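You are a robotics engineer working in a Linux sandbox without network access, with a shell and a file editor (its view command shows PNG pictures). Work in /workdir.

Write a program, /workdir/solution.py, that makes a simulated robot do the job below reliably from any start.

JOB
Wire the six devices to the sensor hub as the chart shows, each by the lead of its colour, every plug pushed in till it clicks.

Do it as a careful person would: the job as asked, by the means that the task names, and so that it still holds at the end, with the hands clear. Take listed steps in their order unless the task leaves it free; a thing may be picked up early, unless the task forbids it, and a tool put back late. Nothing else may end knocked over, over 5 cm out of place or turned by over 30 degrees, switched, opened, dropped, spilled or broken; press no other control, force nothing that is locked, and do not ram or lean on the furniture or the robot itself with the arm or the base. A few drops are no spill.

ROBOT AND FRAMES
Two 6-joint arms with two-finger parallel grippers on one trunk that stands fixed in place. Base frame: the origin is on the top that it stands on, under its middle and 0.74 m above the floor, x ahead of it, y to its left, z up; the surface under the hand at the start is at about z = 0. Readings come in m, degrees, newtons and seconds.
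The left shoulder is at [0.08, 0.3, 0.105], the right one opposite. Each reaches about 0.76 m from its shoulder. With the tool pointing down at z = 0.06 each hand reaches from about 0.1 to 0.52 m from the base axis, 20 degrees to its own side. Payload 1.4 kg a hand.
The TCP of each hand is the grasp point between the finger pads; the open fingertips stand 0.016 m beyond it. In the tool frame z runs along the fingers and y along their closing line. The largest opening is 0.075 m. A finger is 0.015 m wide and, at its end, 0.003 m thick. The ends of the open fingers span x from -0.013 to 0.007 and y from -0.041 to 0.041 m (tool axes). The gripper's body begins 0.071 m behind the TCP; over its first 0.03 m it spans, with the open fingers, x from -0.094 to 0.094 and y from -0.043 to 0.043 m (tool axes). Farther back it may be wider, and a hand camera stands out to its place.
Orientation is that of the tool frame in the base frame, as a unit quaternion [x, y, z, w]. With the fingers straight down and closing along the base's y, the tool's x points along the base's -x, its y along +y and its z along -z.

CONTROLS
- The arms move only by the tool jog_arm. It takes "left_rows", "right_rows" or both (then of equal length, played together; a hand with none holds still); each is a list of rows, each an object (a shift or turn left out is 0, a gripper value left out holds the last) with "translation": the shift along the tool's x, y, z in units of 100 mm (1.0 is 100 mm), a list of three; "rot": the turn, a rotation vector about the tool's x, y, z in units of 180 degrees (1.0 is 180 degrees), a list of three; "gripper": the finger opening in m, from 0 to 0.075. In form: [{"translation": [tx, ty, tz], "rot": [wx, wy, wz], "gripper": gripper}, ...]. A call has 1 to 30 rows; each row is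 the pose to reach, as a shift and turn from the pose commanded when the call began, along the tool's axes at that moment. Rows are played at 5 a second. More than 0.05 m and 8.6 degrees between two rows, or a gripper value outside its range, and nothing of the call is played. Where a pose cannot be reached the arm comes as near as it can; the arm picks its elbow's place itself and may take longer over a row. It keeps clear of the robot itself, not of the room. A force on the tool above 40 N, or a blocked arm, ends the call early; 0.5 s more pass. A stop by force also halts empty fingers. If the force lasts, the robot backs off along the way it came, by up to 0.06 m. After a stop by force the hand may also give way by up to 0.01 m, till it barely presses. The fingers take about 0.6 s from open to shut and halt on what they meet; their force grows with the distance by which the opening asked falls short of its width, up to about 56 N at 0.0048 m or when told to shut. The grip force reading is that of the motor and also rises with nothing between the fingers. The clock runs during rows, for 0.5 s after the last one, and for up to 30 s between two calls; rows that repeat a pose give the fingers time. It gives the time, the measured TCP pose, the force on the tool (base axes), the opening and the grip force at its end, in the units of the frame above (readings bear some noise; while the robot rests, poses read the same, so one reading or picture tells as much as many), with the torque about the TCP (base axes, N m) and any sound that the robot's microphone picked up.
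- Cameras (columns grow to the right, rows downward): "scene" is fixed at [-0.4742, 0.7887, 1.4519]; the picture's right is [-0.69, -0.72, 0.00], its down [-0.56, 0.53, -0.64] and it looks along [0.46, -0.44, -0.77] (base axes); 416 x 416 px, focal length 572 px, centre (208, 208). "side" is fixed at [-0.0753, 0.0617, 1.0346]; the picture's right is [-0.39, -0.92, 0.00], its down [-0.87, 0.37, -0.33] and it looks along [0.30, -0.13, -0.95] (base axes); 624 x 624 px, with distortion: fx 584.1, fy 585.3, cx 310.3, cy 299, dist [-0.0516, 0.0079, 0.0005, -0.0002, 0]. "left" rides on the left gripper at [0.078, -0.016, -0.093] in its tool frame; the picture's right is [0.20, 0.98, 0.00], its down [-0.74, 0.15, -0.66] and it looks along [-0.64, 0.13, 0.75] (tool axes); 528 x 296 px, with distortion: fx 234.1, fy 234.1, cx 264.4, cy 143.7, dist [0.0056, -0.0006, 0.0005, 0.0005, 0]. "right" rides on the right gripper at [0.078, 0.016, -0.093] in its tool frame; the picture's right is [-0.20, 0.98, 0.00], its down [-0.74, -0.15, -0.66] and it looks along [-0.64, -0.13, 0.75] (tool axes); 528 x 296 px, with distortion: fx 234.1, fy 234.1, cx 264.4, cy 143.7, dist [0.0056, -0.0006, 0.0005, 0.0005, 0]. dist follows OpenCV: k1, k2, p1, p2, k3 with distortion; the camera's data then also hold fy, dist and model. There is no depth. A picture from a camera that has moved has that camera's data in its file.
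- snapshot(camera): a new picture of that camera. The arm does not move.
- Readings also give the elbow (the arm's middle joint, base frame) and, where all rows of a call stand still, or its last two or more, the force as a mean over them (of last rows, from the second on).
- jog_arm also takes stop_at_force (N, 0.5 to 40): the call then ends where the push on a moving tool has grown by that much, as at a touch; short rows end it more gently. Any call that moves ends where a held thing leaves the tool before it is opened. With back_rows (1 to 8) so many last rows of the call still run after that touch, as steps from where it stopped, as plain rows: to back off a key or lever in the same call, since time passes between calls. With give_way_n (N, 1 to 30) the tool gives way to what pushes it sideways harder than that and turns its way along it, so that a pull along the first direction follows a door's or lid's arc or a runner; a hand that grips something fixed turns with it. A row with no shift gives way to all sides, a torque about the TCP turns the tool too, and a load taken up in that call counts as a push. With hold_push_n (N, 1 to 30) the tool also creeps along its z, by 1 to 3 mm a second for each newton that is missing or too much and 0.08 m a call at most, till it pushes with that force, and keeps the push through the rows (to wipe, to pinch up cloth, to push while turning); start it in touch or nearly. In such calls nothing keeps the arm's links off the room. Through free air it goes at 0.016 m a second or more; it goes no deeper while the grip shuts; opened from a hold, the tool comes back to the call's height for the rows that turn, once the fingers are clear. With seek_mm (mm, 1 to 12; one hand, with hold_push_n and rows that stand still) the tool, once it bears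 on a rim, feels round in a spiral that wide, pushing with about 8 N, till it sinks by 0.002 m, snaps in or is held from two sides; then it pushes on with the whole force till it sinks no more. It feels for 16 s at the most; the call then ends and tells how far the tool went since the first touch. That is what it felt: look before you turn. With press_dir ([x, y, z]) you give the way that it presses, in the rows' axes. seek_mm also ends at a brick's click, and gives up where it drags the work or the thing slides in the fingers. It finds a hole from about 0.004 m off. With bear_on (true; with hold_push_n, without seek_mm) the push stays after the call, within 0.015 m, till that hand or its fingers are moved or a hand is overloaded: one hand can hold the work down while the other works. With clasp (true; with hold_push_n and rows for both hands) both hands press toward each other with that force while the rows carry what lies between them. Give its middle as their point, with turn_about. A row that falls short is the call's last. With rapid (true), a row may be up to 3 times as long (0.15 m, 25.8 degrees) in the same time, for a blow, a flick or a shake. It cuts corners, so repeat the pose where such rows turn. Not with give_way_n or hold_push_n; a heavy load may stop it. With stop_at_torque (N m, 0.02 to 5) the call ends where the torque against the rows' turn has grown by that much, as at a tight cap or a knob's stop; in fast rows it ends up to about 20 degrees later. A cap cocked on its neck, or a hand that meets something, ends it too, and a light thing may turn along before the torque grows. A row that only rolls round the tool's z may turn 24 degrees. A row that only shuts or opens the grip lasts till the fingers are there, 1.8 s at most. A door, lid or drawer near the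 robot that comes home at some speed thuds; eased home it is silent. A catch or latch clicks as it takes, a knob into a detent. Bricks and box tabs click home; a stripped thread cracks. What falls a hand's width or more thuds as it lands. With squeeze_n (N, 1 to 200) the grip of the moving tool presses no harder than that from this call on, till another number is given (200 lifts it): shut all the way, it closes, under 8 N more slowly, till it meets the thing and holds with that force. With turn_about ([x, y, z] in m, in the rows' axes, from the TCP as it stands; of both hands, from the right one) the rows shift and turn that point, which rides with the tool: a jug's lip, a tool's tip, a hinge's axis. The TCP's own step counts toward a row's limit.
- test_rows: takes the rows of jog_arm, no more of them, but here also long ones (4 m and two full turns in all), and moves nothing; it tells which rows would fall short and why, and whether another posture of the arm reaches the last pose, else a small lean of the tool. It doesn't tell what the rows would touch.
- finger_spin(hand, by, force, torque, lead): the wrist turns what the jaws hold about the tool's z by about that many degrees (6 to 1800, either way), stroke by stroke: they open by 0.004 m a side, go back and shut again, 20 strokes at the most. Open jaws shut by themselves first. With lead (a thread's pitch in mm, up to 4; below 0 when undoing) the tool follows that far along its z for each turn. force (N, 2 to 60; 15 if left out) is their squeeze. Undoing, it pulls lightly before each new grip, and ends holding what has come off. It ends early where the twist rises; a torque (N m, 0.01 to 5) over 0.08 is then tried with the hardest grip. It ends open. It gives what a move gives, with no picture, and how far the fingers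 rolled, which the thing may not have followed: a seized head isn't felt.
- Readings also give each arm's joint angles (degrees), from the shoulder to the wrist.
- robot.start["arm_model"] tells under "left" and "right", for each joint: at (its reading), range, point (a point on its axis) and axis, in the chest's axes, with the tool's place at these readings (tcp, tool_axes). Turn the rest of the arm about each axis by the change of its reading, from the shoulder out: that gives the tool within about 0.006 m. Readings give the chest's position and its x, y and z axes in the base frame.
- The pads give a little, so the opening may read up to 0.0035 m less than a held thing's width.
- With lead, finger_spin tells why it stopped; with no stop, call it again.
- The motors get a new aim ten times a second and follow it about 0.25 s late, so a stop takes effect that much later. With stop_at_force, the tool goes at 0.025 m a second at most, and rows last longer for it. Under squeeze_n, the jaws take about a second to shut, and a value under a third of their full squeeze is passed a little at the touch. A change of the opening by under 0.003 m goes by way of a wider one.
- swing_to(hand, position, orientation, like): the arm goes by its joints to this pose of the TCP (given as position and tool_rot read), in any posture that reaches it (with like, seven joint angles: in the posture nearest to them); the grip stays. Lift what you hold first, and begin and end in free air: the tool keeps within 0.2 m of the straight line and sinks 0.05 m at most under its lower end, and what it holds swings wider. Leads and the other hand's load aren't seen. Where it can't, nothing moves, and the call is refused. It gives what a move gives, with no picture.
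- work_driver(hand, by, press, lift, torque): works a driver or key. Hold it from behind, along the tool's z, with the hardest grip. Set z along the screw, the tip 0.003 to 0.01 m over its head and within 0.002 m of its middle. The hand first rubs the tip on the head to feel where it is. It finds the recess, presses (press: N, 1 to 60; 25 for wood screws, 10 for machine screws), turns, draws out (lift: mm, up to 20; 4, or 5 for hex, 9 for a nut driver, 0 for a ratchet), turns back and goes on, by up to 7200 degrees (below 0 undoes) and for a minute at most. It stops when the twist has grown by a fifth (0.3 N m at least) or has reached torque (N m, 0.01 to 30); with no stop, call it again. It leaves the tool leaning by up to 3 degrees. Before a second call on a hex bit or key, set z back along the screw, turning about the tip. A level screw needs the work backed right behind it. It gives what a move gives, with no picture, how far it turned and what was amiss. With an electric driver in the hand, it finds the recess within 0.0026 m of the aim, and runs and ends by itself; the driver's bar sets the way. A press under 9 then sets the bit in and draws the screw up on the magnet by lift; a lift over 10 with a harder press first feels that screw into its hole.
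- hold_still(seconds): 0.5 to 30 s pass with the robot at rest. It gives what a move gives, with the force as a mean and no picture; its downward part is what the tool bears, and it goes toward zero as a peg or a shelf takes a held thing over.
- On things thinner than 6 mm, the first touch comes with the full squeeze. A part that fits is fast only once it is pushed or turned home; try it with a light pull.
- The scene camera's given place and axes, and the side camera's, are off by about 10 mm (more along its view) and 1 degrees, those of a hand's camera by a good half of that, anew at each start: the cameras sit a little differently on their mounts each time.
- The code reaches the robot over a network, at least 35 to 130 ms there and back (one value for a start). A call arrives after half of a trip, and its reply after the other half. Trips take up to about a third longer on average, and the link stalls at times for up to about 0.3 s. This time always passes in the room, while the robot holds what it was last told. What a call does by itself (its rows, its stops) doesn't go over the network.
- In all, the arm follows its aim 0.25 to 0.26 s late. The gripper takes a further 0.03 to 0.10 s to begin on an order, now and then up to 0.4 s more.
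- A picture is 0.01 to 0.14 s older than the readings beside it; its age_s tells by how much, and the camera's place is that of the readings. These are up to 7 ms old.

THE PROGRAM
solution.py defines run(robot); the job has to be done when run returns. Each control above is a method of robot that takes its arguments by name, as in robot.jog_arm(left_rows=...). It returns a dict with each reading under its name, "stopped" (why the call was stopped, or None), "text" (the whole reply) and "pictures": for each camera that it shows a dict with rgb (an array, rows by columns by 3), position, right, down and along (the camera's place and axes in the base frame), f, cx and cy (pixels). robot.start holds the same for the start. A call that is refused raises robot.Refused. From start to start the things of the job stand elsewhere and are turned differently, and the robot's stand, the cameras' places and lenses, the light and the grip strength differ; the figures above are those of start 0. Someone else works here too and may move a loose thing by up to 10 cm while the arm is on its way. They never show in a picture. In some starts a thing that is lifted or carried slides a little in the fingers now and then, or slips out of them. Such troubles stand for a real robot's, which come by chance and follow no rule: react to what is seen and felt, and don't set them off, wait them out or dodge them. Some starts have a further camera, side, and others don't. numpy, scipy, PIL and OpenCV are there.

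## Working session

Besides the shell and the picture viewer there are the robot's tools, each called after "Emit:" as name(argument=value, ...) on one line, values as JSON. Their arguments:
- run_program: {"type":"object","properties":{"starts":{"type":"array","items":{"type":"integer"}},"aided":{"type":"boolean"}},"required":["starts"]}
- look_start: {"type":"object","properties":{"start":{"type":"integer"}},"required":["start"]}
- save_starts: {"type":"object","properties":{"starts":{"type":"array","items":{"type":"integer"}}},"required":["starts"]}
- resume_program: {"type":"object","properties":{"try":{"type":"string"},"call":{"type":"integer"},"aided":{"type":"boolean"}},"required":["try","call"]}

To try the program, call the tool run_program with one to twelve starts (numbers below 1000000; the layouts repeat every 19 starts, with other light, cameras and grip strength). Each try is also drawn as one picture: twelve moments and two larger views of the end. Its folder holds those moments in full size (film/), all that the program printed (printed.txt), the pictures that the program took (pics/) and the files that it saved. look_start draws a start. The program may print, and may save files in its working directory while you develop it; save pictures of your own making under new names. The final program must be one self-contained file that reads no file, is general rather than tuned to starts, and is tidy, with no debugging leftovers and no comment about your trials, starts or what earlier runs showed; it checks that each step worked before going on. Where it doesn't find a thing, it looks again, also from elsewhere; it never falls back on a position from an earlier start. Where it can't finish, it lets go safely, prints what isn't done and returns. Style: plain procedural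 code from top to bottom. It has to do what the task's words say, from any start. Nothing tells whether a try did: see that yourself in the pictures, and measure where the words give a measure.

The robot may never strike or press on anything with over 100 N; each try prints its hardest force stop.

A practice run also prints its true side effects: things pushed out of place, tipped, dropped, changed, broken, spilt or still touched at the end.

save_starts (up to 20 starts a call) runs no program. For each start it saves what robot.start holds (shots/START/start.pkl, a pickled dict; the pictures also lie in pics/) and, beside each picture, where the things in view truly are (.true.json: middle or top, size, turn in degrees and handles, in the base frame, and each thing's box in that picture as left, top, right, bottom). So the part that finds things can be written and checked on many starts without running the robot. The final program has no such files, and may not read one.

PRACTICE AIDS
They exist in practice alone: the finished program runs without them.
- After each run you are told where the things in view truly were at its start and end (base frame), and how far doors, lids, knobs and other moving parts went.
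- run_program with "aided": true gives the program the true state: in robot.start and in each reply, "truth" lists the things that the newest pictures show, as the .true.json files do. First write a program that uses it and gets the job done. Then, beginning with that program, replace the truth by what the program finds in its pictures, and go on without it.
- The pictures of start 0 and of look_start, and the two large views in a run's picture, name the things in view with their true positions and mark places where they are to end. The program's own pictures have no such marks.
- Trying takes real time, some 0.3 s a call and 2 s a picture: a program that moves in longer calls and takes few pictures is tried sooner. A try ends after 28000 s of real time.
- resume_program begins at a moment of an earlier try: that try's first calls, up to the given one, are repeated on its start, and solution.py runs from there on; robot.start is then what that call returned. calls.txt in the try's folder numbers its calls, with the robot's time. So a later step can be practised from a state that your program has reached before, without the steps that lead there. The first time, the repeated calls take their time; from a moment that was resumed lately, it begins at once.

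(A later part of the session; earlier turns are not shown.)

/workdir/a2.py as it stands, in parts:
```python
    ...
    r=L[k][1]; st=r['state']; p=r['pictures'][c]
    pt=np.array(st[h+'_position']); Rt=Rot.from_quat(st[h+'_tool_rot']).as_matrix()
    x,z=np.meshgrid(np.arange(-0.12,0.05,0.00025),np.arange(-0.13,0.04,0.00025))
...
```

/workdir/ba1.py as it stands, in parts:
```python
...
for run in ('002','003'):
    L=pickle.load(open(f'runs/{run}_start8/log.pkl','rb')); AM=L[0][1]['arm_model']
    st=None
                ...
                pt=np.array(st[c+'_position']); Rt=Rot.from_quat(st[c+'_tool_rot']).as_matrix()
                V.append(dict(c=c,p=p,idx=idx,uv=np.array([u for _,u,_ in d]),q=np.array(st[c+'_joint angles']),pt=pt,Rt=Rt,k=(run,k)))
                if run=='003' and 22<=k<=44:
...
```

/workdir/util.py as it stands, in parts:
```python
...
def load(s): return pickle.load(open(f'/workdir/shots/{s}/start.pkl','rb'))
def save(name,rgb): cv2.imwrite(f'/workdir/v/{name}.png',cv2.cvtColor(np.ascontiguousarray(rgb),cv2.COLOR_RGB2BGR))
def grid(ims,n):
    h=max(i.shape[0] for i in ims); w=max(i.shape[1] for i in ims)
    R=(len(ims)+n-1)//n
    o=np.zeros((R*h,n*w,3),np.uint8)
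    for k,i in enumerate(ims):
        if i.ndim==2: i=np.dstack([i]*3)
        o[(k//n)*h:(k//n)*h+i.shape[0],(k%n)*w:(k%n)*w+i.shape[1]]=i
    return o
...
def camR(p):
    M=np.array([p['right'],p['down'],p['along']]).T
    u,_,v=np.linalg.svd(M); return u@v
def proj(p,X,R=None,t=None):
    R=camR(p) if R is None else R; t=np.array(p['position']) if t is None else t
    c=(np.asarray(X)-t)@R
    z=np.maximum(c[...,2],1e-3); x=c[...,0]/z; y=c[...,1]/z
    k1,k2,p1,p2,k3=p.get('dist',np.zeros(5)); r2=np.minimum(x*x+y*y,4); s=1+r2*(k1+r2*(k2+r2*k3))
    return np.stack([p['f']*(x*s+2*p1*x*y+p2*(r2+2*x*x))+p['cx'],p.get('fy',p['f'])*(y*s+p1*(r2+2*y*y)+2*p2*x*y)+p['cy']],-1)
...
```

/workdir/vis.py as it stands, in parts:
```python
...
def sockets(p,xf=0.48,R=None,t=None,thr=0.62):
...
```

Emit:
run_program(starts=[8,1,2,6,13], aided=true)

```text
start 8: the program ran to its end; ended at 91 s after 74 calls; force stops 0; side effects: none; picture: runs/005_start8/film.png
truly, at the start (base frame, m): grey lead middle [0.19, 0.064, 0.004]; grey plug middle [0.282, 0.151, 0.007], turned -60.0 degrees; grey plug middle [0.313, 0.095, 0.007], turned -63.0 degrees; yellow lead middle [0.29, 0.042, 0.003]; yellow plug middle [0.412, 0.073, 0.007], turned -91.0 degrees; yellow plug middle [0.412, 0.009, 0.007], turned -91.0 degrees; orange lead middle [0.234, 0.338, 0.003]; orange plug middle [0.359, 0.316, 0.007], turned -114.0 degrees; orange plug middle [0.332, 0.258, 0.007], turned -114.0 degrees; blue lead middle [0.265, -0.192, 0.004]; blue plug middle [0.391, -0.184, 0.008], turned -98.0 degrees; blue plug middle [0.379, -0.245, 0.007], turned -101.0 degrees; green lead middle [0.203, -0.311, 0.003]; green plug middle [0.33, -0.313, 0.007], turned -106.0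 degrees; green plug middle [0.312, -0.375, 0.007], turned -106.0 degrees; purple lead middle [0.299, -0.145, 0.004]
truly, at the end (base frame, m): grey lead middle [0.19, 0.064, 0.004]; grey plug middle [0.282, 0.151, 0.007], turned -60.0 degrees; grey plug middle [0.313, 0.095, 0.007], turned -63.0 degrees; yellow lead middle [0.29, 0.042, 0.003]; yellow plug middle [0.412, 0.073, 0.007], turned -91.0 degrees; yellow plug middle [0.412, 0.009, 0.007], turned -91.0 degrees; orange lead middle [0.234, 0.338, 0.003]; orange plug middle [0.359, 0.316, 0.007], turned -114.0 degrees; orange plug middle [0.332, 0.258, 0.007], turned -114.0 degrees; blue lead middle [0.265, -0.192, 0.004]; blue plug middle [0.391, -0.184, 0.008], turned -98.0 degrees; blue plug middle [0.379, -0.245, 0.007], turned -101.0 degrees; green lead middle [0.203, -0.311, 0.003]; green plug middle [0.33, -0.313, 0.007], turned -106.0 degrees; green plug middle [0.312, -0.375, 0.007], turned -106.0 degrees; purple lead middle [0.299, -0.145, 0.004]
1.8 -0.2] [ 0.7  0.2 -0.2] F [-0.2, 0.7, 1.4] gap 0.004 0.1 t 31.6
29 l cmd [0.33 0.33 0.06] err [ 2.5  0.4 -0.1] [ 0.2 -0.3  0.7] F [3.1, -0.3, 0.7] gap 0.004 0.1 t 34.6
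31 l cmd [0.33 0.18 0.06] err [-0.1 -2.1 -0.6] [-0.3 -0.1 -0.5] F [-2.1, 2.5, -1.6] gap 0.004 0.1 t 38.1
33 l cmd [0.3  0.15 0.06] err [-0.2  0.5 -0.7] [0.1 0.  0.6] F [-1.0, 0.3, -1.5] gap 0.004 0.2 t 41.9
35 l cmd [0.28 0.25 0.07] err [ 1.4 -3.  -0.2] [-0.7 -0.1 -0.7] F [2.0, -1.4, 0.3] gap 0.004 0.1 t 44.7
37 l cmd [0.3  0.32 0.14] err [ 0.5  0.4 -0.6] [ 0.3 -0.3  0.5] F [-2.3, -1.3, -2.1] gap 0.004 0.0 t 47.3
39 r cmd [ 0.3  -0.3   0.15] err [-0.6  1.3 -0.3] [ 0.4  0.2 -0.2] F [0.1, -0.5, 0.3] gap 0.075 0.1 t 49.1
41 r cmd [ 0.3  -0.3   0.15] err [-0.6  1.2 -0.3] [ 0.4  0.2 -0.3] F [0.4, 0.4, 0.3] gap 0.04 0.1 t 51.1
43 r cmd [ 0.3  -0.3   0.15] err [-0.8  1.2 -0.3] [ 0.4  0.2 -0.2] F [2.9, -0.3, 1.0] gap 0.0199 0.1 t 53.0
45 r cmd [ 0.3  -0.3   0.15] err [-0.8  1.1 -0.4] [ 0.4  0.2 -0.2] F [0.0, -0.7, 0.8] gap 0.004 0.1 t 55.0
47 r cmd [ 0.33 -0.36  0.13] err [-2.7 -1.   0.1] [-0.4  0.2 -0.6] F [-3.1, 1.0, -1.4] gap 0.004 0.0 t 57.0
49 r cmd [ 0.33 -0.2   0.13] err [0.3 1.4 0.2] [ 0.6 -0.3  0.5] F [-3.5, -2.0, -2.2] gap 0.004 0.0 t 59.4
51 r cmd [ 0.33 -0.06  0.13] err [-0.6  1.3  0.5] [0.6 0.1 0.5] F [-3.1, -2.8, -1.9] gap 0.004 0.1 t 61.7
53 r cmd [ 0.3  -0.05  0.07] err [-2.7 -0.4 -0.5] [-0.1  0.8  0.7] F [2.4, 2.9, 1.7] gap 0.004 0.1 t 63.9
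55 r cmd [ 0.4  -0.03  0.06] err [-0.8 -0.9  0.1] [-0.3  0.2 -0.7] F [1.3, 1.0, 1.3] gap 0.004 0.2 t 66.3
57 r cmd [ 0.4  -0.12  0.05] err [-0.1  2.6 -0.6] [0.8 0.2 0. ] F [1.7, 0.4, -0.9] gap 0.004 0.0 t 68.6
59 r cmd [ 0.4  -0.22  0.05] err [-0.8 -1.3 -0.9] [-0.1  0.6 -0.5] F [3.6, 0.7, 0.6] gap 0.004 0.1 t 70.8
61 r cmd [ 0.4  -0.33  0.05] err [-2.   0.  -1.2] [ 0.   0.6 -0.7] F [0.6, -0.1, -0.4] gap 0.004 0.0 t 73.0
63 r cmd [ 0.4  -0.25  0.05] err [-1.2 -2.3  0. ] [-0.6  0.2  0.3] F [-0.2, 0.0, 1.7] gap 0.004 0.1 t 75.6
65 r cmd [ 0.33 -0.33  0.06] err [ 1.3 -0.2  0.1] [-0.2 -0.1 -0.5] F [0.5, 0.2, -0.6] gap 0.004 0.0 t 78.5
67 r cmd [ 0.33 -0.18  0.06] err [-0.4  1.2  0.1] [0.3 0.  0.5] F [1.7, 1.2, 1.2] gap 0.004 0.0 t 82.1
69 r cmd [ 0.3  -0.15  0.06] err [-0.6 -0.5 -0.8] [-0.2 -0.  -0.6] F [1.8, 1.0, -0.2] gap 0.004 0.0 t 85.9
71 r cmd [ 0.28 -0.25  0.07] err [ 1.   2.5 -0.4] [0.7 0.  0.5] F [0.1, 1.3, 0.4] gap 0.004 0.0 t 88.7
73 r cmd [ 0.3  -0.32  0.14] err [ 0.1 -1.   0.3] [-0.3 -0.5 -0.6] F [-2.6, 0.7, -1.9] gap 0.004 0.1 t 91.3

start 1: the program ran to its end; ended at 91 s after 74 calls; force stops 1, the hardest at 53 N; side effects: none; picture: runs/005_start1/film.png
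truly, at the start (base frame, m): grey lead middle [0.175, 0.083, 0.003]; grey plug middle [0.262, 0.158, 0.007], turned -69.0 degrees; grey plug middle [0.29, 0.141, 0.007], turned -52.0 degrees; yellow lead middle [0.179, -0.015, 0.005]; yellow plug middle [0.3, 0.01, 0.007], turned 106.0 degrees; yellow plug middle [0.29, -0.049, 0.008], turned 64.0 degrees; orange lead middle [0.241, 0.283, 0.003]; orange plug middle [0.368, 0.292, 0.007], turned -100.0 degrees; orange plug middle [0.356, 0.229, 0.007], turned -100.0 degrees; blue lead middle [0.24, -0.281, 0.005]; blue plug middle [0.364, -0.244, 0.007], turned -83.0 degrees; blue plug middle [0.36, -0.302, 0.007], turned -87.0 degrees; green lead middle [0.191, -0.361, 0.004]; green plug middle [0.308, -0.404, 0.007], turned -122.0 degrees; green plug middle [0.274, -0.458, 0.007], turned -125.0 degrees; purple lead middle [0.252, -0.171, 0.003]
truly, at the end (base frame, m): grey lead middle [0.175, 0.083, 0.003]; grey plug middle [0.262, 0.158, 0.007], turned -69.0 degrees; grey plug middle [0.29, 0.141, 0.007], turned -52.0 degrees; yellow lead middle [0.179, -0.015, 0.005]; yellow plug middle [0.3, 0.01, 0.007], turned 106.0 degrees; yellow plug middle [0.29, -0.049, 0.008], turned 64.0 degrees; orange lead middle [0.241, 0.283, 0.003]; orange plug middle [0.368, 0.292, 0.007], turned -100.0 degrees; orange plug middle [0.356, 0.229, 0.007], turned -100.0 degrees; blue lead middle [0.24, -0.281, 0.005]; blue plug middle [0.364, -0.244, 0.007], turned -83.0 degrees; blue plug middle [0.36, -0.302, 0.007], turned -87.0 degrees; green lead middle [0.191, -0.361, 0.004]; green plug middle [0.308, -0.404, 0.007], turned -122.0 degrees; green plug middle [0.274, -0.458, 0.007], turned -125.0 degrees; purple lead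 middle [0.252, -0.171, 0.003]
3   0.15] err [-0.4  0.3 -0.8] [ 0.2  0.1 -0.1] F [2.7, 0.1, 1.2] gap 0.04 0.1 t 51.1
43 r cmd [ 0.3  -0.3   0.15] err [-0.4 -0.2 -0.9] [ 0.2  0.2 -0.3] F [-0.6, -0.3, -1.6] gap 0.02 0.0 t 53.5
45 r cmd [ 0.3  -0.3   0.15] err [-0.4  0.2 -0.8] [ 0.2  0.1 -0.1] F [2.0, -0.4, 1.3] gap 0.004 0.1 t 55.5
47 r cmd [ 0.33 -0.36  0.13] err [-2.1 -0.8 -0.5] [-0.3  0.2 -0.5] F [-3.2, 1.0, -1.9] gap 0.004 0.1 t 57.5
49 r cmd [ 0.33 -0.2   0.13] err [ 0.5  0.8 -0.3] [ 0.5 -0.3  0.6] F [-3.7, -1.8, -1.5] gap 0.004 0.1 t 59.9
51 r cmd [ 0.33 -0.06  0.13] err [-0.3  0.1  0.3] [ 0.4 -0.2  0.5] F [-2.6, -1.8, -1.7] gap 0.004 0.0 t 62.2
53 r cmd [ 0.3  -0.05  0.07] err [-2.  -1.  -0.9] [-0.2  0.8  0.5] F [2.6, 2.8, 1.0] gap 0.004 0.1 t 64.4
55 r cmd [ 0.4  -0.03  0.06] err [-6.3 -4.8 -3.4] [-1.4  1.6 -0.2] F [-4.3, -2.4, 0.8] gap 0.004 0.0 t 66.8
57 r cmd [ 0.4  -0.12  0.05] err [-5.4  7.2 -2.2] [1.4 1.5 1.2] F [-1.1, 1.9, -0.5] gap 0.0041 0.9 t 69.2
59 r cmd [ 0.4  -0.22  0.05] err [-4.5 -0.7 -2.9] [-0.5  1.4 -0.3] F [1.1, 2.4, 0.3] gap 0.004 0.3 t 71.4
   !! stopped in row 4 (right hand): the force on the tool passed its limit at 53 N (the readings are from after the stop); the commanded pose is now the measured one {'stops so far': '1, the hardest at 53 N', 'stopped in row 4 (right hand)': 'the force on the tool passed its limit at 53 N (the readings are from after the stop); the commanded pose is now the measured one'}
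61 r cmd [ 0.4  -0.33  0.05] err [-11.8 100.    3.7] [12.5  1.3 14.4] F [-0.7, 5.7, 1.1] gap 0.0 0.1 t 73.1
   !! None {'stops so far': '1, the hardest at 53 N'}
63 r cmd [ 0.4  -0.25  0.05] err [-10.7  36.8  19.2] [ 7.3 -2.6 10.1] F [-12.3, 25.9, 14.6] gap 0.0 0.0 t 75.5
   !! None {'stops so far': '1, the hardest at 53 N'}
65 r cmd [ 0.33 -0.33  0.06] err [-1.2 -1.7  2.6] [-0.7 -0.3 -3. ] F [2.7, -0.9, 0.3] gap 0.0 0.1 t 78.5
   !! None {'stops so far': '1, the hardest at 53 N'}
67 r cmd [ 0.33 -0.18  0.06] err [ 5.1 -0.8 -1.8] [-0.7 -0.1 -2.4] F [-0.9, -1.4, -0.2] gap 0.0 0.0 t 82.1
   !! None {'stops so far': '1, the hardest at 53 N'}
69 r cmd [ 0.3  -0.15  0.06] err [ 6.  -1.9 -3.2] [-1.5  0.2 -3.4] F [-0.3, 0.6, 0.1] gap 0.0 0.1 t 85.9
   !! None {'stops so far': '1, the hardest at 53 N'}
71 r cmd [ 0.28 -0.25  0.07] err [ 2.1  3.2 -1.2] [-0.8 -0.  -2.2] F [1.9, 0.4, -0.2] gap 0.0 0.2 t 88.7
   !! None {'stops so far': '1, the hardest at 53 N'}
73 r cmd [ 0.3  -0.32  0.14] err [-1.2  0.5  1.5] [-1.3 -0.3 -3.3] F [-2.2, 1.1, -1.6] gap 0.0 0.1 t 91.3

start 2: the program ran to its end; ended at 87 s after 74 calls; force stops 0; side effects: none; picture: runs/005_start2/film.png
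truly, at the start (base frame, m): grey lead middle [0.229, 0.125, 0.003]; grey plug middle [0.331, 0.201, 0.007], turned -68.0 degrees; grey plug middle [0.355, 0.142, 0.007], turned -68.0 degrees; yellow lead middle [0.231, -0.026, 0.004]; yellow plug middle [0.336, 0.046, 0.007], turned -68.0 degrees; yellow plug middle [0.357, -0.015, 0.007], turned -70.0 degrees; orange lead middle [0.25, 0.3, 0.003]; orange plug middle [0.373, 0.333, 0.007], turned -89.0 degrees; orange plug middle [0.373, 0.269, 0.007], turned -89.0 degrees; blue lead middle [0.256, -0.175, 0.003]; blue plug middle [0.38, -0.201, 0.007], turned -116.0 degrees; blue plug middle [0.351, -0.258, 0.007], turned -116.0 degrees; green lead middle [0.296, -0.382, 0.003]; green plug middle [0.409, -0.324, 0.007], turned -77.0 degrees; green plug middle [0.423, -0.387, 0.007], turned -77.0 degrees; purple lead middle [0.284, -0.093, 0.004]
truly, at the end (base frame, m): grey lead middle [0.229, 0.125, 0.003]; grey plug middle [0.331, 0.201, 0.007], turned -68.0 degrees; grey plug middle [0.355, 0.142, 0.007], turned -68.0 degrees; yellow lead middle [0.231, -0.026, 0.004]; yellow plug middle [0.336, 0.046, 0.007], turned -68.0 degrees; yellow plug middle [0.357, -0.015, 0.007], turned -70.0 degrees; orange lead middle [0.25, 0.3, 0.003]; orange plug middle [0.373, 0.333, 0.007], turned -89.0 degrees; orange plug middle [0.373, 0.269, 0.007], turned -89.0 degrees; blue lead middle [0.256, -0.175, 0.003]; blue plug middle [0.38, -0.201, 0.007], turned -116.0 degrees; blue plug middle [0.351, -0.258, 0.007], turned -116.0 degrees; green lead middle [0.296, -0.382, 0.003]; green plug middle [0.409, -0.324, 0.007], turned -77.0 degrees; green plug middle [0.423, -0.387, 0.007], turned -77.0 degrees; purple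 lead middle [0.284, -0.093, 0.004]
 0.6  0.5 -0.1] F [0.2, 0.8, 2.5] gap 0.004 0.0 t 29.3
29 l cmd [0.33 0.33 0.06] err [ 2.5 -0.5  1.4] [-0.1 -0.2  0.3] F [0.2, -0.7, 0.1] gap 0.004 0.1 t 32.1
31 l cmd [0.33 0.18 0.06] err [-0.3 -1.  -0.5] [-0.3  0.2 -0.4] F [-1.7, 2.4, -1.0] gap 0.004 0.0 t 35.6
33 l cmd [0.3  0.15 0.06] err [-0.8  0.7 -1.1] [0.1 0.2 0.4] F [0.5, -0.9, -0.8] gap 0.004 0.1 t 39.2
35 l cmd [0.28 0.25 0.07] err [ 1.  -2.  -0.7] [-0.5 -0.1 -0.4] F [0.1, -0.6, -1.0] gap 0.004 0.1 t 41.9
37 l cmd [0.3  0.32 0.14] err [ 0.1  0.1 -1.5] [ 0.2 -0.4  0.5] F [-2.0, -1.6, -1.2] gap 0.004 0.0 t 44.3
39 r cmd [ 0.3  -0.3   0.15] err [-1.  -0.2 -1.2] [ 0.4  0.3 -0.3] F [-0.1, -0.8, -0.3] gap 0.075 0.0 t 46.0
41 r cmd [ 0.3  -0.3   0.15] err [-0.9  0.5 -1.3] [ 0.3  0.3 -0.1] F [0.2, -0.2, -0.3] gap 0.04 0.1 t 48.0
43 r cmd [ 0.3  -0.3   0.15] err [-0.9  0.1 -1.3] [ 0.2  0.3 -0.2] F [0.1, 0.9, 1.0] gap 0.02 0.1 t 49.9
45 r cmd [ 0.3  -0.3   0.15] err [-1.1  0.4 -1.3] [ 0.2  0.3 -0.1] F [1.9, -0.2, 2.0] gap 0.004 0.1 t 51.8
47 r cmd [ 0.33 -0.36  0.13] err [-1.7 -1.4  0.2] [-0.2  0.5 -0.5] F [-3.0, 1.2, -0.3] gap 0.004 0.0 t 53.6
49 r cmd [ 0.33 -0.2   0.13] err [-0.2 -0.2 -0.8] [0.4 0.1 0.6] F [-2.1, -1.3, -2.0] gap 0.004 0.0 t 55.9
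51 r cmd [ 0.33 -0.06  0.13] err [-1.6 -0.1 -1.9] [ 0.5 -0.2  0.7] F [-2.3, -2.5, -1.3] gap 0.004 0.1 t 58.1
53 r cmd [ 0.3  -0.05  0.07] err [-2.5 -0.9 -2.6] [-0.2  0.8  0.5] F [2.4, 2.2, 0.5] gap 0.004 0.1 t 60.2
55 r cmd [ 0.4  -0.03  0.06] err [-1.8 -2.7 -0.2] [-0.3  0.3 -0.6] F [-2.4, -2.1, 0.0] gap 0.004 0.0 t 62.4
57 r cmd [ 0.4  -0.12  0.05] err [ 0.7  3.2 -0.2] [ 0.8 -0.2 -0.2] F [1.5, 2.1, -0.8] gap 0.004 0.1 t 64.9
59 r cmd [ 0.4  -0.22  0.05] err [-2.4 -2.3 -0.7] [-0.2  0.6 -0.5] F [2.6, 0.8, 1.3] gap 0.004 0.1 t 66.9
61 r cmd [ 0.4  -0.33  0.05] err [-3.3 -0.3  0.7] [ 0.   0.6 -0.5] F [-1.3, -0.4, 0.4] gap 0.004 0.1 t 69.0
63 r cmd [ 0.4  -0.25  0.05] err [-2.3 -2.9 -0.6] [-0.8  0.2 -0.2] F [-0.3, -1.2, 1.5] gap 0.004 0.1 t 71.4
65 r cmd [ 0.33 -0.33  0.06] err [ 3.2 -1.2  0.4] [-0.2 -0.3 -0.6] F [2.7, -0.7, 0.9] gap 0.004 0.0 t 74.3
67 r cmd [ 0.33 -0.18  0.06] err [-0.6  1.6 -0.5] [0.3 0.  0.8] F [-1.8, -1.1, -1.0] gap 0.004 0.0 t 77.7
69 r cmd [ 0.3  -0.15  0.06] err [-1.4 -0.8 -1.3] [-0.3  0.2 -0.6] F [-0.9, -1.3, -0.3] gap 0.004 0.2 t 81.4
71 r cmd [ 0.28 -0.25  0.07] err [0.9 2.4 0.3] [0.4 0.1 0.8] F [0.8, 1.8, -0.4] gap 0.004 0.0 t 84.0
73 r cmd [ 0.3  -0.32  0.14] err [ 1.5 -1.5 -0.9] [-0.3 -0.4 -0.2] F [1.1, 0.2, 1.4] gap 0.004 0.0 t 86.5

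start 6: the program ran to its end; ended at 90 s after 74 calls; force stops 0; side effects: none; picture: runs/005_start6/film.png
truly, at the start (base frame, m): grey lead middle [0.305, 0.175, 0.005]; grey plug middle [0.398, 0.235, 0.008], turned 133.0 degrees; grey plug middle [0.43, 0.189, 0.007], turned 93.0 degrees; yellow lead middle [0.282, 0.06, 0.003]; yellow plug middle [0.41, 0.08, 0.007], turned -90.0 degrees; yellow plug middle [0.399, 0.018, 0.007], turned -99.0 degrees; orange lead middle [0.267, 0.389, 0.003]; orange plug middle [0.391, 0.413, 0.007], turned -93.0 degrees; orange plug middle [0.387, 0.349, 0.007], turned -93.0 degrees; blue lead middle [0.256, -0.155, 0.003]; blue plug middle [0.381, -0.176, 0.007], turned -114.0 degrees; blue plug middle [0.354, -0.235, 0.007], turned -114.0 degrees; green lead middle [0.291, -0.313, 0.003]; green plug middle [0.414, -0.284, 0.007], turned -91.0 degrees; green plug middle [0.412, -0.348, 0.007], turned -91.0 degrees; purple lead middle [0.25, -0.025, 0.003]
truly, at the end (base frame, m): grey lead middle [0.305, 0.175, 0.005]; grey plug middle [0.398, 0.235, 0.008], turned 133.0 degrees; grey plug middle [0.43, 0.189, 0.007], turned 93.0 degrees; yellow lead middle [0.282, 0.06, 0.003]; yellow plug middle [0.41, 0.08, 0.007], turned -90.0 degrees; yellow plug middle [0.399, 0.018, 0.007], turned -99.0 degrees; orange lead middle [0.267, 0.389, 0.003]; orange plug middle [0.391, 0.413, 0.007], turned -93.0 degrees; orange plug middle [0.387, 0.349, 0.007], turned -93.0 degrees; blue lead middle [0.256, -0.155, 0.003]; blue plug middle [0.381, -0.176, 0.007], turned -114.0 degrees; blue plug middle [0.354, -0.235, 0.007], turned -114.0 degrees; green lead middle [0.291, -0.313, 0.003]; green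 plug middle [0.414, -0.284, 0.007], turned -91.0 degrees; green plug middle [0.412, -0.348, 0.007], turned -91.0 degrees; purple lead middle [0.25, -0.025, 0.003]
.8, 0.8, 1.3] gap 0.0039 0.1 t 30.8
29 l cmd [0.33 0.33 0.06] err [ 1.8 -0.4  0.9] [ 0.  -0.3  0.4] F [-2.3, -0.7, 0.1] gap 0.0039 0.1 t 33.8
31 l cmd [0.33 0.18 0.06] err [-0.8 -1.5 -0.3] [-0.3 -0.1 -0.6] F [-2.4, 2.5, -1.6] gap 0.0039 0.1 t 37.3
33 l cmd [0.3  0.15 0.06] err [-0.2  1.8 -1.3] [0.1 0.1 0.5] F [-1.8, -0.1, -1.5] gap 0.0039 0.1 t 41.0
35 l cmd [0.28 0.25 0.07] err [ 0.1 -1.5  0.6] [-0.5 -0.2 -0.8] F [1.9, -1.5, -0.5] gap 0.0039 0.1 t 43.8
37 l cmd [0.3  0.32 0.14] err [ 0.8  1.  -1.2] [ 0.2 -0.4  0.2] F [-2.4, -0.5, -1.8] gap 0.0039 0.0 t 46.3
39 r cmd [ 0.3  -0.3   0.15] err [-0.8 -0.4 -1.6] [ 0.3  0.4 -0.6] F [-0.1, -0.3, -0.1] gap 0.075 0.1 t 48.0
41 r cmd [ 0.3  -0.3   0.15] err [-0.4 -0.6 -1.7] [ 0.3  0.3 -0.6] F [3.2, 0.3, 1.5] gap 0.0399 0.0 t 50.0
43 r cmd [ 0.3  -0.3   0.15] err [-0.5  0.2 -2.1] [ 0.2  0.3 -0.3] F [-2.0, 0.3, -1.1] gap 0.0201 0.1 t 51.9
45 r cmd [ 0.3  -0.3   0.15] err [-0.5 -1.1 -2. ] [ 0.4  0.3 -0.4] F [-1.0, 0.8, -0.5] gap 0.0039 0.1 t 53.9
47 r cmd [ 0.33 -0.36  0.13] err [-1.2 -1.  -0.1] [-0.5  0.4 -0.7] F [-1.1, 0.7, -0.1] gap 0.0039 0.1 t 55.8
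49 r cmd [ 0.33 -0.2   0.13] err [1.3 1.6 0. ] [ 0.4 -0.2  0.6] F [-4.0, -0.6, -1.4] gap 0.0039 0.1 t 58.1
51 r cmd [ 0.33 -0.06  0.13] err [2.2 1.2 1.7] [0.3 0.  0.6] F [-3.5, -2.3, -3.1] gap 0.0039 0.0 t 60.5
53 r cmd [ 0.3  -0.05  0.07] err [-1.6  0.7  0.2] [-0.5  0.8  0.6] F [2.3, 1.9, 1.1] gap 0.0039 0.0 t 62.6
55 r cmd [ 0.4  -0.03  0.06] err [ 0.  -0.1  0.2] [ 0.   0.2 -0.7] F [-1.0, -1.1, 1.3] gap 0.0039 0.0 t 64.9
57 r cmd [ 0.4  -0.12  0.05] err [ 1.8  2.5 -1.6] [ 0.7  0.3 -0.1] F [1.9, 2.4, 0.5] gap 0.0039 0.1 t 67.3
59 r cmd [ 0.4  -0.22  0.05] err [ 0.7 -0.9 -1.9] [-0.1  0.7 -0.9] F [2.0, 1.8, 0.1] gap 0.0039 0.0 t 69.4
61 r cmd [ 0.4  -0.33  0.05] err [-3.1 -1.  -2.8] [ 0.1  0.7 -0.8] F [-1.7, 0.7, -0.7] gap 0.0039 0.1 t 71.6
63 r cmd [ 0.4  -0.25  0.05] err [-1.9 -1.  -0.6] [-0.7  0.2  0.3] F [0.4, 0.2, 2.0] gap 0.0039 0.1 t 74.1
65 r cmd [ 0.33 -0.33  0.06] err [ 2.4 -0.6  0.2] [ 0.  -0.1 -0.7] F [3.7, -0.9, -0.8] gap 0.0039 0.1 t 77.0
67 r cmd [ 0.33 -0.18  0.06] err [-0.9  2.4 -0.3] [0.3 0.1 0.6] F [-1.3, -1.5, 0.0] gap 0.0039 0.0 t 80.6
69 r cmd [ 0.3  -0.15  0.06] err [-0.3 -1.1 -0.8] [-0.2  0.4 -0.6] F [0.5, 1.2, 0.1] gap 0.0039 0.0 t 84.3
71 r cmd [ 0.28 -0.25  0.07] err [-0.1  2.3  0.6] [0.5 0.1 0.6] F [2.2, 1.6, 0.5] gap 0.0039 0.1 t 87.0
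73 r cmd [ 0.3  -0.32  0.14] err [ 0.7 -0.7  0. ] [-0.2 -0.3 -0.6] F [-3.5, 0.6, -1.9] gap 0.0039 0.1 t 89.6

start 13: the program ran to its end; ended at 85 s after 74 calls; force stops 0; side effects: none; picture: runs/005_start13/film.png
truly, at the start (base frame, m): grey lead middle [0.253, 0.019, 0.004]; grey plug middle [0.378, 0.043, 0.007], turned -94.0 degrees; grey plug middle [0.373, -0.021, 0.007], turned -94.0 degrees; yellow lead middle [0.267, -0.022, 0.003]; yellow plug middle [0.39, 0.01, 0.007], turned -90.0 degrees; yellow plug middle [0.39, -0.054, 0.007], turned -90.0 degrees; orange lead middle [0.288, 0.117, 0.003]; orange plug middle [0.388, 0.195, 0.007], turned -67.0 degrees; orange plug middle [0.413, 0.136, 0.007], turned -67.0 degrees; blue lead middle [0.298, -0.338, 0.003]; blue plug middle [0.389, -0.249, 0.007], turned -60.0 degrees; blue plug middle [0.421, -0.305, 0.007], turned -60.0 degrees; green lead middle [0.258, -0.445, 0.003]; green plug middle [0.376, -0.398, 0.007], turned -83.0 degrees; green plug middle [0.384, -0.462, 0.007], turned -83.0 degrees; purple lead middle [0.225, -0.143, 0.003]
truly, at the end (base frame, m): grey lead middle [0.253, 0.019, 0.004]; grey plug middle [0.378, 0.043, 0.007], turned -94.0 degrees; grey plug middle [0.373, -0.021, 0.007], turned -94.0 degrees; yellow lead middle [0.267, -0.022, 0.003]; yellow plug middle [0.39, 0.01, 0.007], turned -90.0 degrees; yellow plug middle [0.39, -0.054, 0.007], turned -90.0 degrees; orange lead middle [0.288, 0.117, 0.003]; orange plug middle [0.388, 0.195, 0.007], turned -67.0 degrees; orange plug middle [0.413, 0.136, 0.007], turned -67.0 degrees; blue lead middle [0.298, -0.338, 0.003]; blue plug middle [0.389, -0.249, 0.007], turned -60.0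 degrees; blue plug middle [0.421, -0.305, 0.007], turned -60.0 degrees; green lead middle [0.258, -0.445, 0.003]; green plug middle [0.376, -0.398, 0.007], turned -83.0 degrees; green plug middle [0.384, -0.462, 0.007], turned -83.0 degrees; purple lead middle [0.225, -0.143, 0.003]
1.7 -0.8] [ 0.8  0.5 -0.1] F [-0.7, 1.1, 0.3] gap 0.004 0.0 t 28.8
29 l cmd [0.33 0.33 0.06] err [2.6 2.2 0.6] [ 0.1 -0.2  0.9] F [-1.1, -2.3, -0.3] gap 0.004 0.1 t 31.6
31 l cmd [0.33 0.18 0.06] err [-0.4 -2.3  1.4] [-0.4  0.  -0.6] F [-1.8, 2.2, -1.2] gap 0.004 0.0 t 35.0
33 l cmd [0.3  0.15 0.06] err [-1.1  0.7 -1.2] [0.1 0.4 0.7] F [0.8, -0.8, -0.6] gap 0.004 0.0 t 38.6
35 l cmd [0.28 0.25 0.07] err [ 1.8 -3.9 -0.8] [-0.3 -0.1 -0.6] F [1.1, -2.2, 0.6] gap 0.004 0.1 t 41.2
37 l cmd [0.3  0.32 0.14] err [-0.4  1.4 -1.4] [ 0.4 -0.3  0.4] F [-3.2, -1.0, -2.1] gap 0.004 0.1 t 43.6
39 r cmd [ 0.3  -0.3   0.15] err [-0.7  1.9  0.8] [ 0.4  0.3 -0.2] F [0.8, 1.4, -0.8] gap 0.075 0.0 t 45.2
41 r cmd [ 0.3  -0.3   0.15] err [-0.8  2.2  0.8] [ 0.4  0.3 -0.2] F [2.3, 0.0, 0.5] gap 0.0401 0.1 t 47.0
43 r cmd [ 0.3  -0.3   0.15] err [-0.8  1.8  0.8] [ 0.2  0.3 -0.3] F [0.5, -0.1, 1.2] gap 0.0199 0.1 t 48.8
45 r cmd [ 0.3  -0.3   0.15] err [-0.9  2.2  0.7] [ 0.2  0.3 -0.2] F [1.2, -0.7, 1.6] gap 0.004 0.0 t 50.6
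47 r cmd [ 0.33 -0.36  0.13] err [-2.7  2.2  0.5] [-0.1  0.5 -0.6] F [-3.3, 0.9, -1.4] gap 0.004 0.0 t 52.5
49 r cmd [ 0.33 -0.2   0.13] err [0.7 0.6 0.6] [ 0.7 -0.   0.4] F [-3.1, -1.4, -1.3] gap 0.004 0.2 t 54.7
51 r cmd [ 0.33 -0.06  0.13] err [0.  2.  0.7] [ 0.7 -0.1  0.4] F [-3.6, -2.2, -1.4] gap 0.004 0.0 t 56.9
53 r cmd [ 0.3  -0.05  0.07] err [-2.3  0.  -1.1] [-0.2  0.6  0.4] F [2.2, 3.0, 0.0] gap 0.004 0.1 t 58.9
55 r cmd [ 0.4  -0.03  0.06] err [-0.2 -2.2  0.7] [-0.1  0.3 -0.8] F [-0.2, -0.2, 2.4] gap 0.004 0.1 t 61.1
57 r cmd [ 0.4  -0.12  0.05] err [ 0.8  3.6 -0.4] [1.2 0.  0. ] F [2.2, 2.3, -0.7] gap 0.004 0.1 t 63.3
59 r cmd [ 0.4  -0.22  0.05] err [-3.   0.8 -1. ] [-0.2  0.6 -0.4] F [2.6, 1.5, 0.3] gap 0.004 0.0 t 65.3
61 r cmd [ 0.4  -0.33  0.05] err [-3.1 -1.  -0.4] [-0.   0.7 -0.6] F [1.4, -0.4, 0.3] gap 0.004 0.0 t 67.3
63 r cmd [ 0.4  -0.25  0.05] err [-0.8 -2.  -0.9] [-0.6  0.3 -0.2] F [-0.3, -0.3, 2.2] gap 0.004 0.0 t 69.7
65 r cmd [ 0.33 -0.33  0.06] err [2.8 0.1 1.1] [-0.1 -0.2 -0.6] F [1.9, 0.4, 0.0] gap 0.004 0.0 t 72.5
67 r cmd [ 0.33 -0.18  0.06] err [0.6 2.7 1.1] [0.5 0.1 0.6] F [-1.8, -2.1, -1.4] gap 0.004 0.2 t 76.0
69 r cmd [ 0.3  -0.15  0.06] err [-0.2 -0.8 -0.3] [-0.3  0.2 -0.6] F [-1.2, 0.2, -0.7] gap 0.004 0.1 t 79.6
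71 r cmd [ 0.28 -0.25  0.07] err [2.1 3.  1. ] [ 0.8 -0.2  0.5] F [1.9, 1.3, 0.9] gap 0.004 0.0 t 82.2
73 r cmd [ 0.3  -0.32  0.14] err [ 1.6 -0.1  0. ] [-0.4 -0.4 -0.5] F [-2.3, 0.5, -1.7] gap 0.004 0.0 t 84.6
```

```bash
cd /workdir
cat > a5.py <<'E'
from util import *
from scipy import ndimage as ndi
import colorsys
def views(run):
    L=pickle.load(open(f'/workdir/runs/{run}/log.pkl','rb')); out=[]; T={}
    for t,r in L:
        for th in r.get('truth',[]):
            if 'plug' in th['name']: T[tuple(th['centre'])]=th
        if t=='snap':
            for c,p in r['pictures'].items():
                if c in('left','right'): out.append((c,p,r['state']))
    return out,list(T.values()),L[0][1]
if __name__=='__main__':
  for s in (8,1,2,6,13):
    V,T,_=views(f'005_start{s}')
    for hand in('left','right'):
        acc=[];W=[]
        for c,p,st in V:
            if c!=hand: continue
            a=p['rgb'][:110].astype(np.float32); w=np.median(a.reshape(-1,3),0); W.append(w); a=a/w*w.mean()
            h=cv2.cvtColor(a/255,cv2.COLOR_RGB2HSV); m=ndi.binary_erosion(h[...,1]>0.3,iterations=3); acc.append(h[m])
        h=np.concatenate(acc); o=[]
        for n,(lo,hi) in dict(o=(5,35),y=(35,70),g=(90,170),b=(195,245),p=(250,310)).items():
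            k=h[(h[:,0]>lo)&(h[:,0]<hi)]
            if len(k)>300: o.append('%s h%s s%s v%.2f'%(n,np.percentile(k[:,0],[2,50,98]).round(),np.percentile(k[:,1],[5,50]).round(2),np.median(k[:,2])*255/np.mean(W)))
        print(s,hand[0],np.mean(W,0).round(),' '.join(o))
E
python3 a5.py
```

```text
8 l [179. 177. 167.] o h[22. 24. 25.] s[0.69 0.79] v1.00 y h[48. 50. 52.] s[0.67 0.81] v1.03 b h[223. 224. 226.] s[0.63 0.73] v0.93 p h[265. 266. 269.] s[0.5  0.57] v0.87
8 r [203. 192. 182.] y h[47. 50. 59.] s[0.72 0.8 ] v1.17 g h[129. 132. 134.] s[0.51 0.59] v0.58 b h[222. 223. 226.] s[0.64 0.73] v0.88 p h[266. 268. 271.] s[0.54 0.59] v0.72
1 l [150. 138. 124.] o h[22. 25. 27.] s[0.71 0.8 ] v0.96 y h[47. 51. 58.] s[0.52 0.66] v0.87 b h[224. 226. 228.] s[0.32 0.34] v1.19 p h[264. 267. 269.] s[0.46 0.56] v1.02
1 r [162. 157. 146.] y h[48. 50. 52.] s[0.66 0.82] v1.09 g h[129. 132. 134.] s[0.52 0.6 ] v0.61 b h[221. 223. 225.] s[0.68 0.74] v0.86 p h[267. 269. 272.] s[0.54 0.59] v0.71
2 l [152. 150. 142.] o h[22. 25. 26.] s[0.73 0.82] v0.92 y h[48. 50. 52.] s[0.64 0.77] v1.05 p h[265. 267. 269.] s[0.56 0.6 ] v0.91
2 r [144. 146. 143.] y h[48. 50. 51.] s[0.74 0.81] v1.18 g h[129. 133. 135.] s[0.56 0.62] v0.61 b h[221. 223. 225.] s[0.65 0.74] v0.94 p h[266. 268. 272.] s[0.52 0.59] v0.75
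6 l [239. 240. 235.] o h[22. 25. 34.] s[0.7  0.78] v1.00 y h[37. 51. 60.] s[0.68 0.78] v1.04 p h[266. 268. 270.] s[0.52 0.56] v0.92
6 r [151. 152. 143.] y h[47. 50. 51.] s[0.72 0.81] v1.26 g h[130. 133. 135.] s[0.57 0.63] v0.66 b h[222. 223. 225.] s[0.63 0.74] v0.92 p h[265. 267. 270.] s[0.48 0.59] v0.70
13 l [180. 174. 160.] o h[23. 25. 27.] s[0.7  0.79] v0.99 y h[48. 51. 53.] s[0.58 0.68] v0.88 p h[265. 267. 269.] s[0.53 0.58] v0.85
13 r [142. 145. 135.] o h[ 5. 26. 28.] s[0.7  0.81] v1.19 y h[47. 50. 51.] s[0.66 0.77] v0.94 g h[128. 132. 134.] s[0.56 0.62] v0.57 b h[222. 223. 225.] s[0.68 0.73] v0.92 p h[265. 267. 270.] s[0.53 0.59] v0.77
```

```bash
cd /workdir; cat > vis2.py <<'E'
from util import *
from scipy import ndimage as ndi
from scipy.optimize import least_squares
MM=1e-3
HUES={'orange':(25,0.80),'yellow':(50,0.76),'green':(132,0.60),'blue':(223,0.73),'purple':(268,0.59)}
COLOURED=np.array([[-35,-25,2.1],[-25,-21.3,3.0],[-21.3,-17.6,3.6],[-17.6,-14,4.15],[-14,7.5,7.0]])*MM
METAL=np.array([[7.5,16,6.9],[16,24.5,2.4]])*MM
def pixel_rays(p):
    h,w=p['rgb'].shape[:2]
    K=np.array([[p['f'],0,p['cx']],[0,p.get('fy',p['f']),p['cy']],[0,0,1]])
    uv=np.mgrid[:h,:w][::-1].reshape(2,-1).T.astype(np.float64)
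    n=cv2.undistortPoints(uv[:,None],K,np.array(p.get('dist',np.zeros(5)),float))[:,0]
    r=np.c_[n,np.ones(len(n))]
    return (r/np.linalg.norm(r,axis=1,keepdims=True)).reshape(h,w,3)
def lead_maps(rgb,table):
    img=cv2.GaussianBlur(rgb.astype(np.float32),(0,0),0.5)+2
    lum=img.mean(2)
    plain=table&(np.ptp(img,axis=2)<0.3*img.max(2))
    level=np.percentile(lum[plain],70)
    good=plain&(lum>0.6*level)&(img.max(2)<252)
    if good.sum()<500: good=plain
    white=np.median((img/lum[...,None])[good],axis=0)
    img=img/white
    hsv=cv2.cvtColor((img/255).astype(np.float32),cv2.COLOR_RGB2HSV)
    hue,sat,val=hsv[...,0],hsv[...,1],hsv[...,2]*255/level
    maps={}
    for name,(h0,s0) in HUES.items():
        off=np.abs((hue-h0+180)%360-180)
        maps[name]=np.clip((14-off)/4,0,1)*np.clip((sat/s0-0.1)/0.8,0,1)*np.clip((val-0.1)/0.06,0,1)
    vivid=ndi.binary_dilation((sat>0.27)&(val>0.12),iterations=2)
    soft=cv2.GaussianBlur(img,(0,0),0.7)+6
    blue=np.log(2*soft[...,2]/(soft[...,0]+soft[...,1]))
    w=(table&~vivid&(val>0.45)&(np.abs(blue)<0.05)).astype(np.float32)
    blue-=cv2.GaussianBlur(blue*w,(0,0),18)/(cv2.GaussianBlur(w,(0,0),18)+0.01)
    maps['grey']=np.clip((blue-0.015)/0.085,0,1)*~vivid*np.clip((val-0.25)/0.08,0,1)
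    return maps,val,vivid
def outline(rays,eye,centre,axis,parts):
    w=eye-centre; wa=w@axis; wp=w-wa*axis
    ra=rays@axis; sin2=np.maximum(1-ra*ra,1e-6); sin=np.sqrt(sin2); cos=np.maximum(np.abs(ra),1e-3)
    dot=rays@wp
    d2=np.maximum(wp@wp-dot*dot/sin2,1e-12); s0=wa-dot/sin2*ra
    lo,hi,rad=(parts[:,k,None] for k in range(3))
    out=np.abs(s0-(lo+hi)/2)-(hi-lo)/2
    e=np.maximum(out,0)*sin/cos
    radial=np.sqrt(d2+e*e)
    sd=(radial-rad)*radial/np.sqrt(d2+(e/cos)**2)
    return np.maximum(sd,out*sin-rad*cos).min(0)
def plug_picture(rays,eye,centre,axis,blur):
    body=outline(rays,eye,centre,axis,COLOURED); metal=outline(rays,eye,centre,axis,METAL)
    seen=body if (centre-eye)@axis>0 else np.maximum(body,-metal)
    return 1/(1+np.exp(np.clip(seen/blur,-30,30))),body,metal
def heading(yaw,pitch=0.0): return np.array([np.cos(yaw)*np.cos(pitch),np.sin(yaw)*np.cos(pitch),np.sin(pitch)])
def make_view(p,R=None,t=None,xmax=0.47):
    R=camR(p) if R is None else R; t=np.array(p['position']) if t is None else t
    rays=pixel_rays(p)@R.T
    rng=(0.007-t[2])/np.minimum(rays[...,2],-1e-3); X=t+rays*rng[...,None]
    table=(X[...,0]<xmax)&(X[...,0]>0.05)&(np.abs(X[...,1])<0.56)&(rng<0.6)
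    maps,val,vivid=lead_maps(p['rgb'],table)
    return dict(p=p,R=R,t=t,rays=rays,rng=rng,X=X,table=table,maps=maps,val=val,vivid=vivid)
def find_plugs(v,colour,hidden):
    m=v['maps'][colour]*~hidden; f=v['p']['f']; eye=v['t']
    mask=cv2.GaussianBlur(m.astype(np.float32),(0,0),1.0)>0.5
    cosv=(v['rays']@v['R'][:,2])
    thick=ndi.distance_transform_edt(mask)*v['rng']*cosv/f
    peaks=(thick>0.0042)&(thick<0.012)&(thick==ndi.maximum_filter(thick,9))&v['table']
    found=[]; tried=[]
    for i,j in sorted(zip(*np.nonzero(peaks)),key=lambda k:-thick[k]):
        c0=v['X'][i,j]; dist=v['rng'][i,j]; ray=v['rays'][i,j]
        if any(r@ray>np.cos(0.010/dist) for r in tried): continue
        tried.append(ray)
        near=(v['rays']@ray>np.cos(0.042/dist))&~hidden
        blur=0.55*dist/f*cosv[i,j]
        rays=v['rays'][near]; obs=m[near]
        k=max(1,len(obs)//1200); r2,o2=rays[::k],obs[::k]
        def fitness(c,yaw):
            pic,body,metal=plug_picture(r2,eye,c,heading(yaw),2*blur)
            return (pic*(2*o2-1)).sum()-0.5*(o2*(metal<0)*(body>0)).sum()
        yaws=np.radians(np.arange(0,360,12))
        sc=np.array([[fitness(c0+heading(a)*s,a) for s in (0,0.003,0.007)] for a in yaws])
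        best=None
        top=sc.max(1)
        for n in [n for n in np.argsort(-top) if top[n]>=max(top[n-1],top[(n+1)%30])][:2]:
            x=np.r_[c0+heading(yaws[n])*(0,0.003,0.007)[sc[n].argmax()],yaws[n]]
            for _ in range(2):
                pic,body,metal=plug_picture(rays,eye,x[:3],heading(x[3]),blur)
                use=np.minimum(body,metal)<0.004; ru,ou=rays[use],obs[use]
                if use.sum()<40: break
                def res(x): return np.r_[plug_picture(ru,eye,x[:3],heading(x[3]),blur)[0]-ou,(x[2]-0.007)/0.015]
                x=least_squares(res,x,x_scale=[MM,MM,MM,0.05],loss='soft_l1',f_scale=0.4,max_nfev=12).x
            else:
                pic,body,metal=plug_picture(rays,eye,x[:3],heading(x[3]),blur)
                use=np.minimum(body,metal)<0.004
                if pic.sum()<20: continue
                miss=((pic-obs)[use]**2).sum()/pic.sum()
                allpic=plug_picture(v['rays'][(v['rays']@ray>np.cos(0.042/dist))],eye,x[:3],heading(x[3]),blur)[0].sum()
                ends=proj(v['p'],x[:3]+np.outer([-0.024,0.016],heading(x[3])),v['R'],eye)
                inside=(ends>2).all() and (ends<np.array(m.shape[::-1])-3).all()
                cand=dict(c=x[:3],yaw=x[3],miss=miss,shown=pic.sum()/allpic*inside,uv=proj(v['p'],x[:3],v['R'],eye),dist=dist)
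                if best is None or miss<best['miss']: best=cand
        if best: found.append(best)
    out=[]
    for c in sorted(found,key=lambda c:c['miss']):
        if all(np.linalg.norm(c['uv']-o['uv'])*c['dist']/f>0.009 for o in out): out.append(c)
    return out
def finger_mask(v):
    dark=(v['val']<0.45)&~v['vivid']
    dark=ndi.binary_opening(dark,iterations=2)
    lab,_=ndi.label(dark); keep=np.unique(lab[-1,200:330]); keep=keep[keep>0]
    return ndi.binary_dilation(np.isin(lab,keep),iterations=1)
if __name__=='__main__':
    from a5 import views; import time, sys
    from vis import sockets
    for s in (8,1,2,6,13):
        V,T,st0=views(f'005_start{s}'); D=[]; ims=[]; t0=time.time()
        for c,p,st in V:
            v=make_view(p,xmax=0.46); hid=finger_mask(v); im=p['rgb'].copy(); im[hid]//=2; P=[]
            for col in v['maps']:
                for d in find_plugs(v,col,hid):
                    d['col']=col; P.append(d)
                    e=proj(p,d['c']+np.outer([-0.014,0.025],heading(d['yaw']))).astype(int)
                    cv2.arrowedLine(im,tuple(e[0]),tuple(e[1]),(255,0,0) if d['miss']<0.15 else (0,0,0),1); cv2.putText(im,'%.2f'%d['miss'],(e[0][0]+5,e[0][1]),0,0.4,(0,0,0))
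            ims.append(im); D.append((c,{k:x for k,x in p.items() if k!='rgb'},st[c+'_joint angles'],st[c+'_position'],st[c+'_tool_rot'],P,sockets(p,thr=0.77)))
        print(s,(time.time()-t0)/len(V))
        pickle.dump((D,T,st0['arm_model']),open(f'det{s}.pkl','wb'))
        save(f'd{s}',grid([ims[i] for i in (4,5,6,7,13,14,15,16,22,23,24,25)],3))
E
python3 vis2.py
```

```text
8 0.610954205195109
1 0.5933023691177368
2 0.593150880601671
6 0.5707345869806077
13 0.5921304623285929
```

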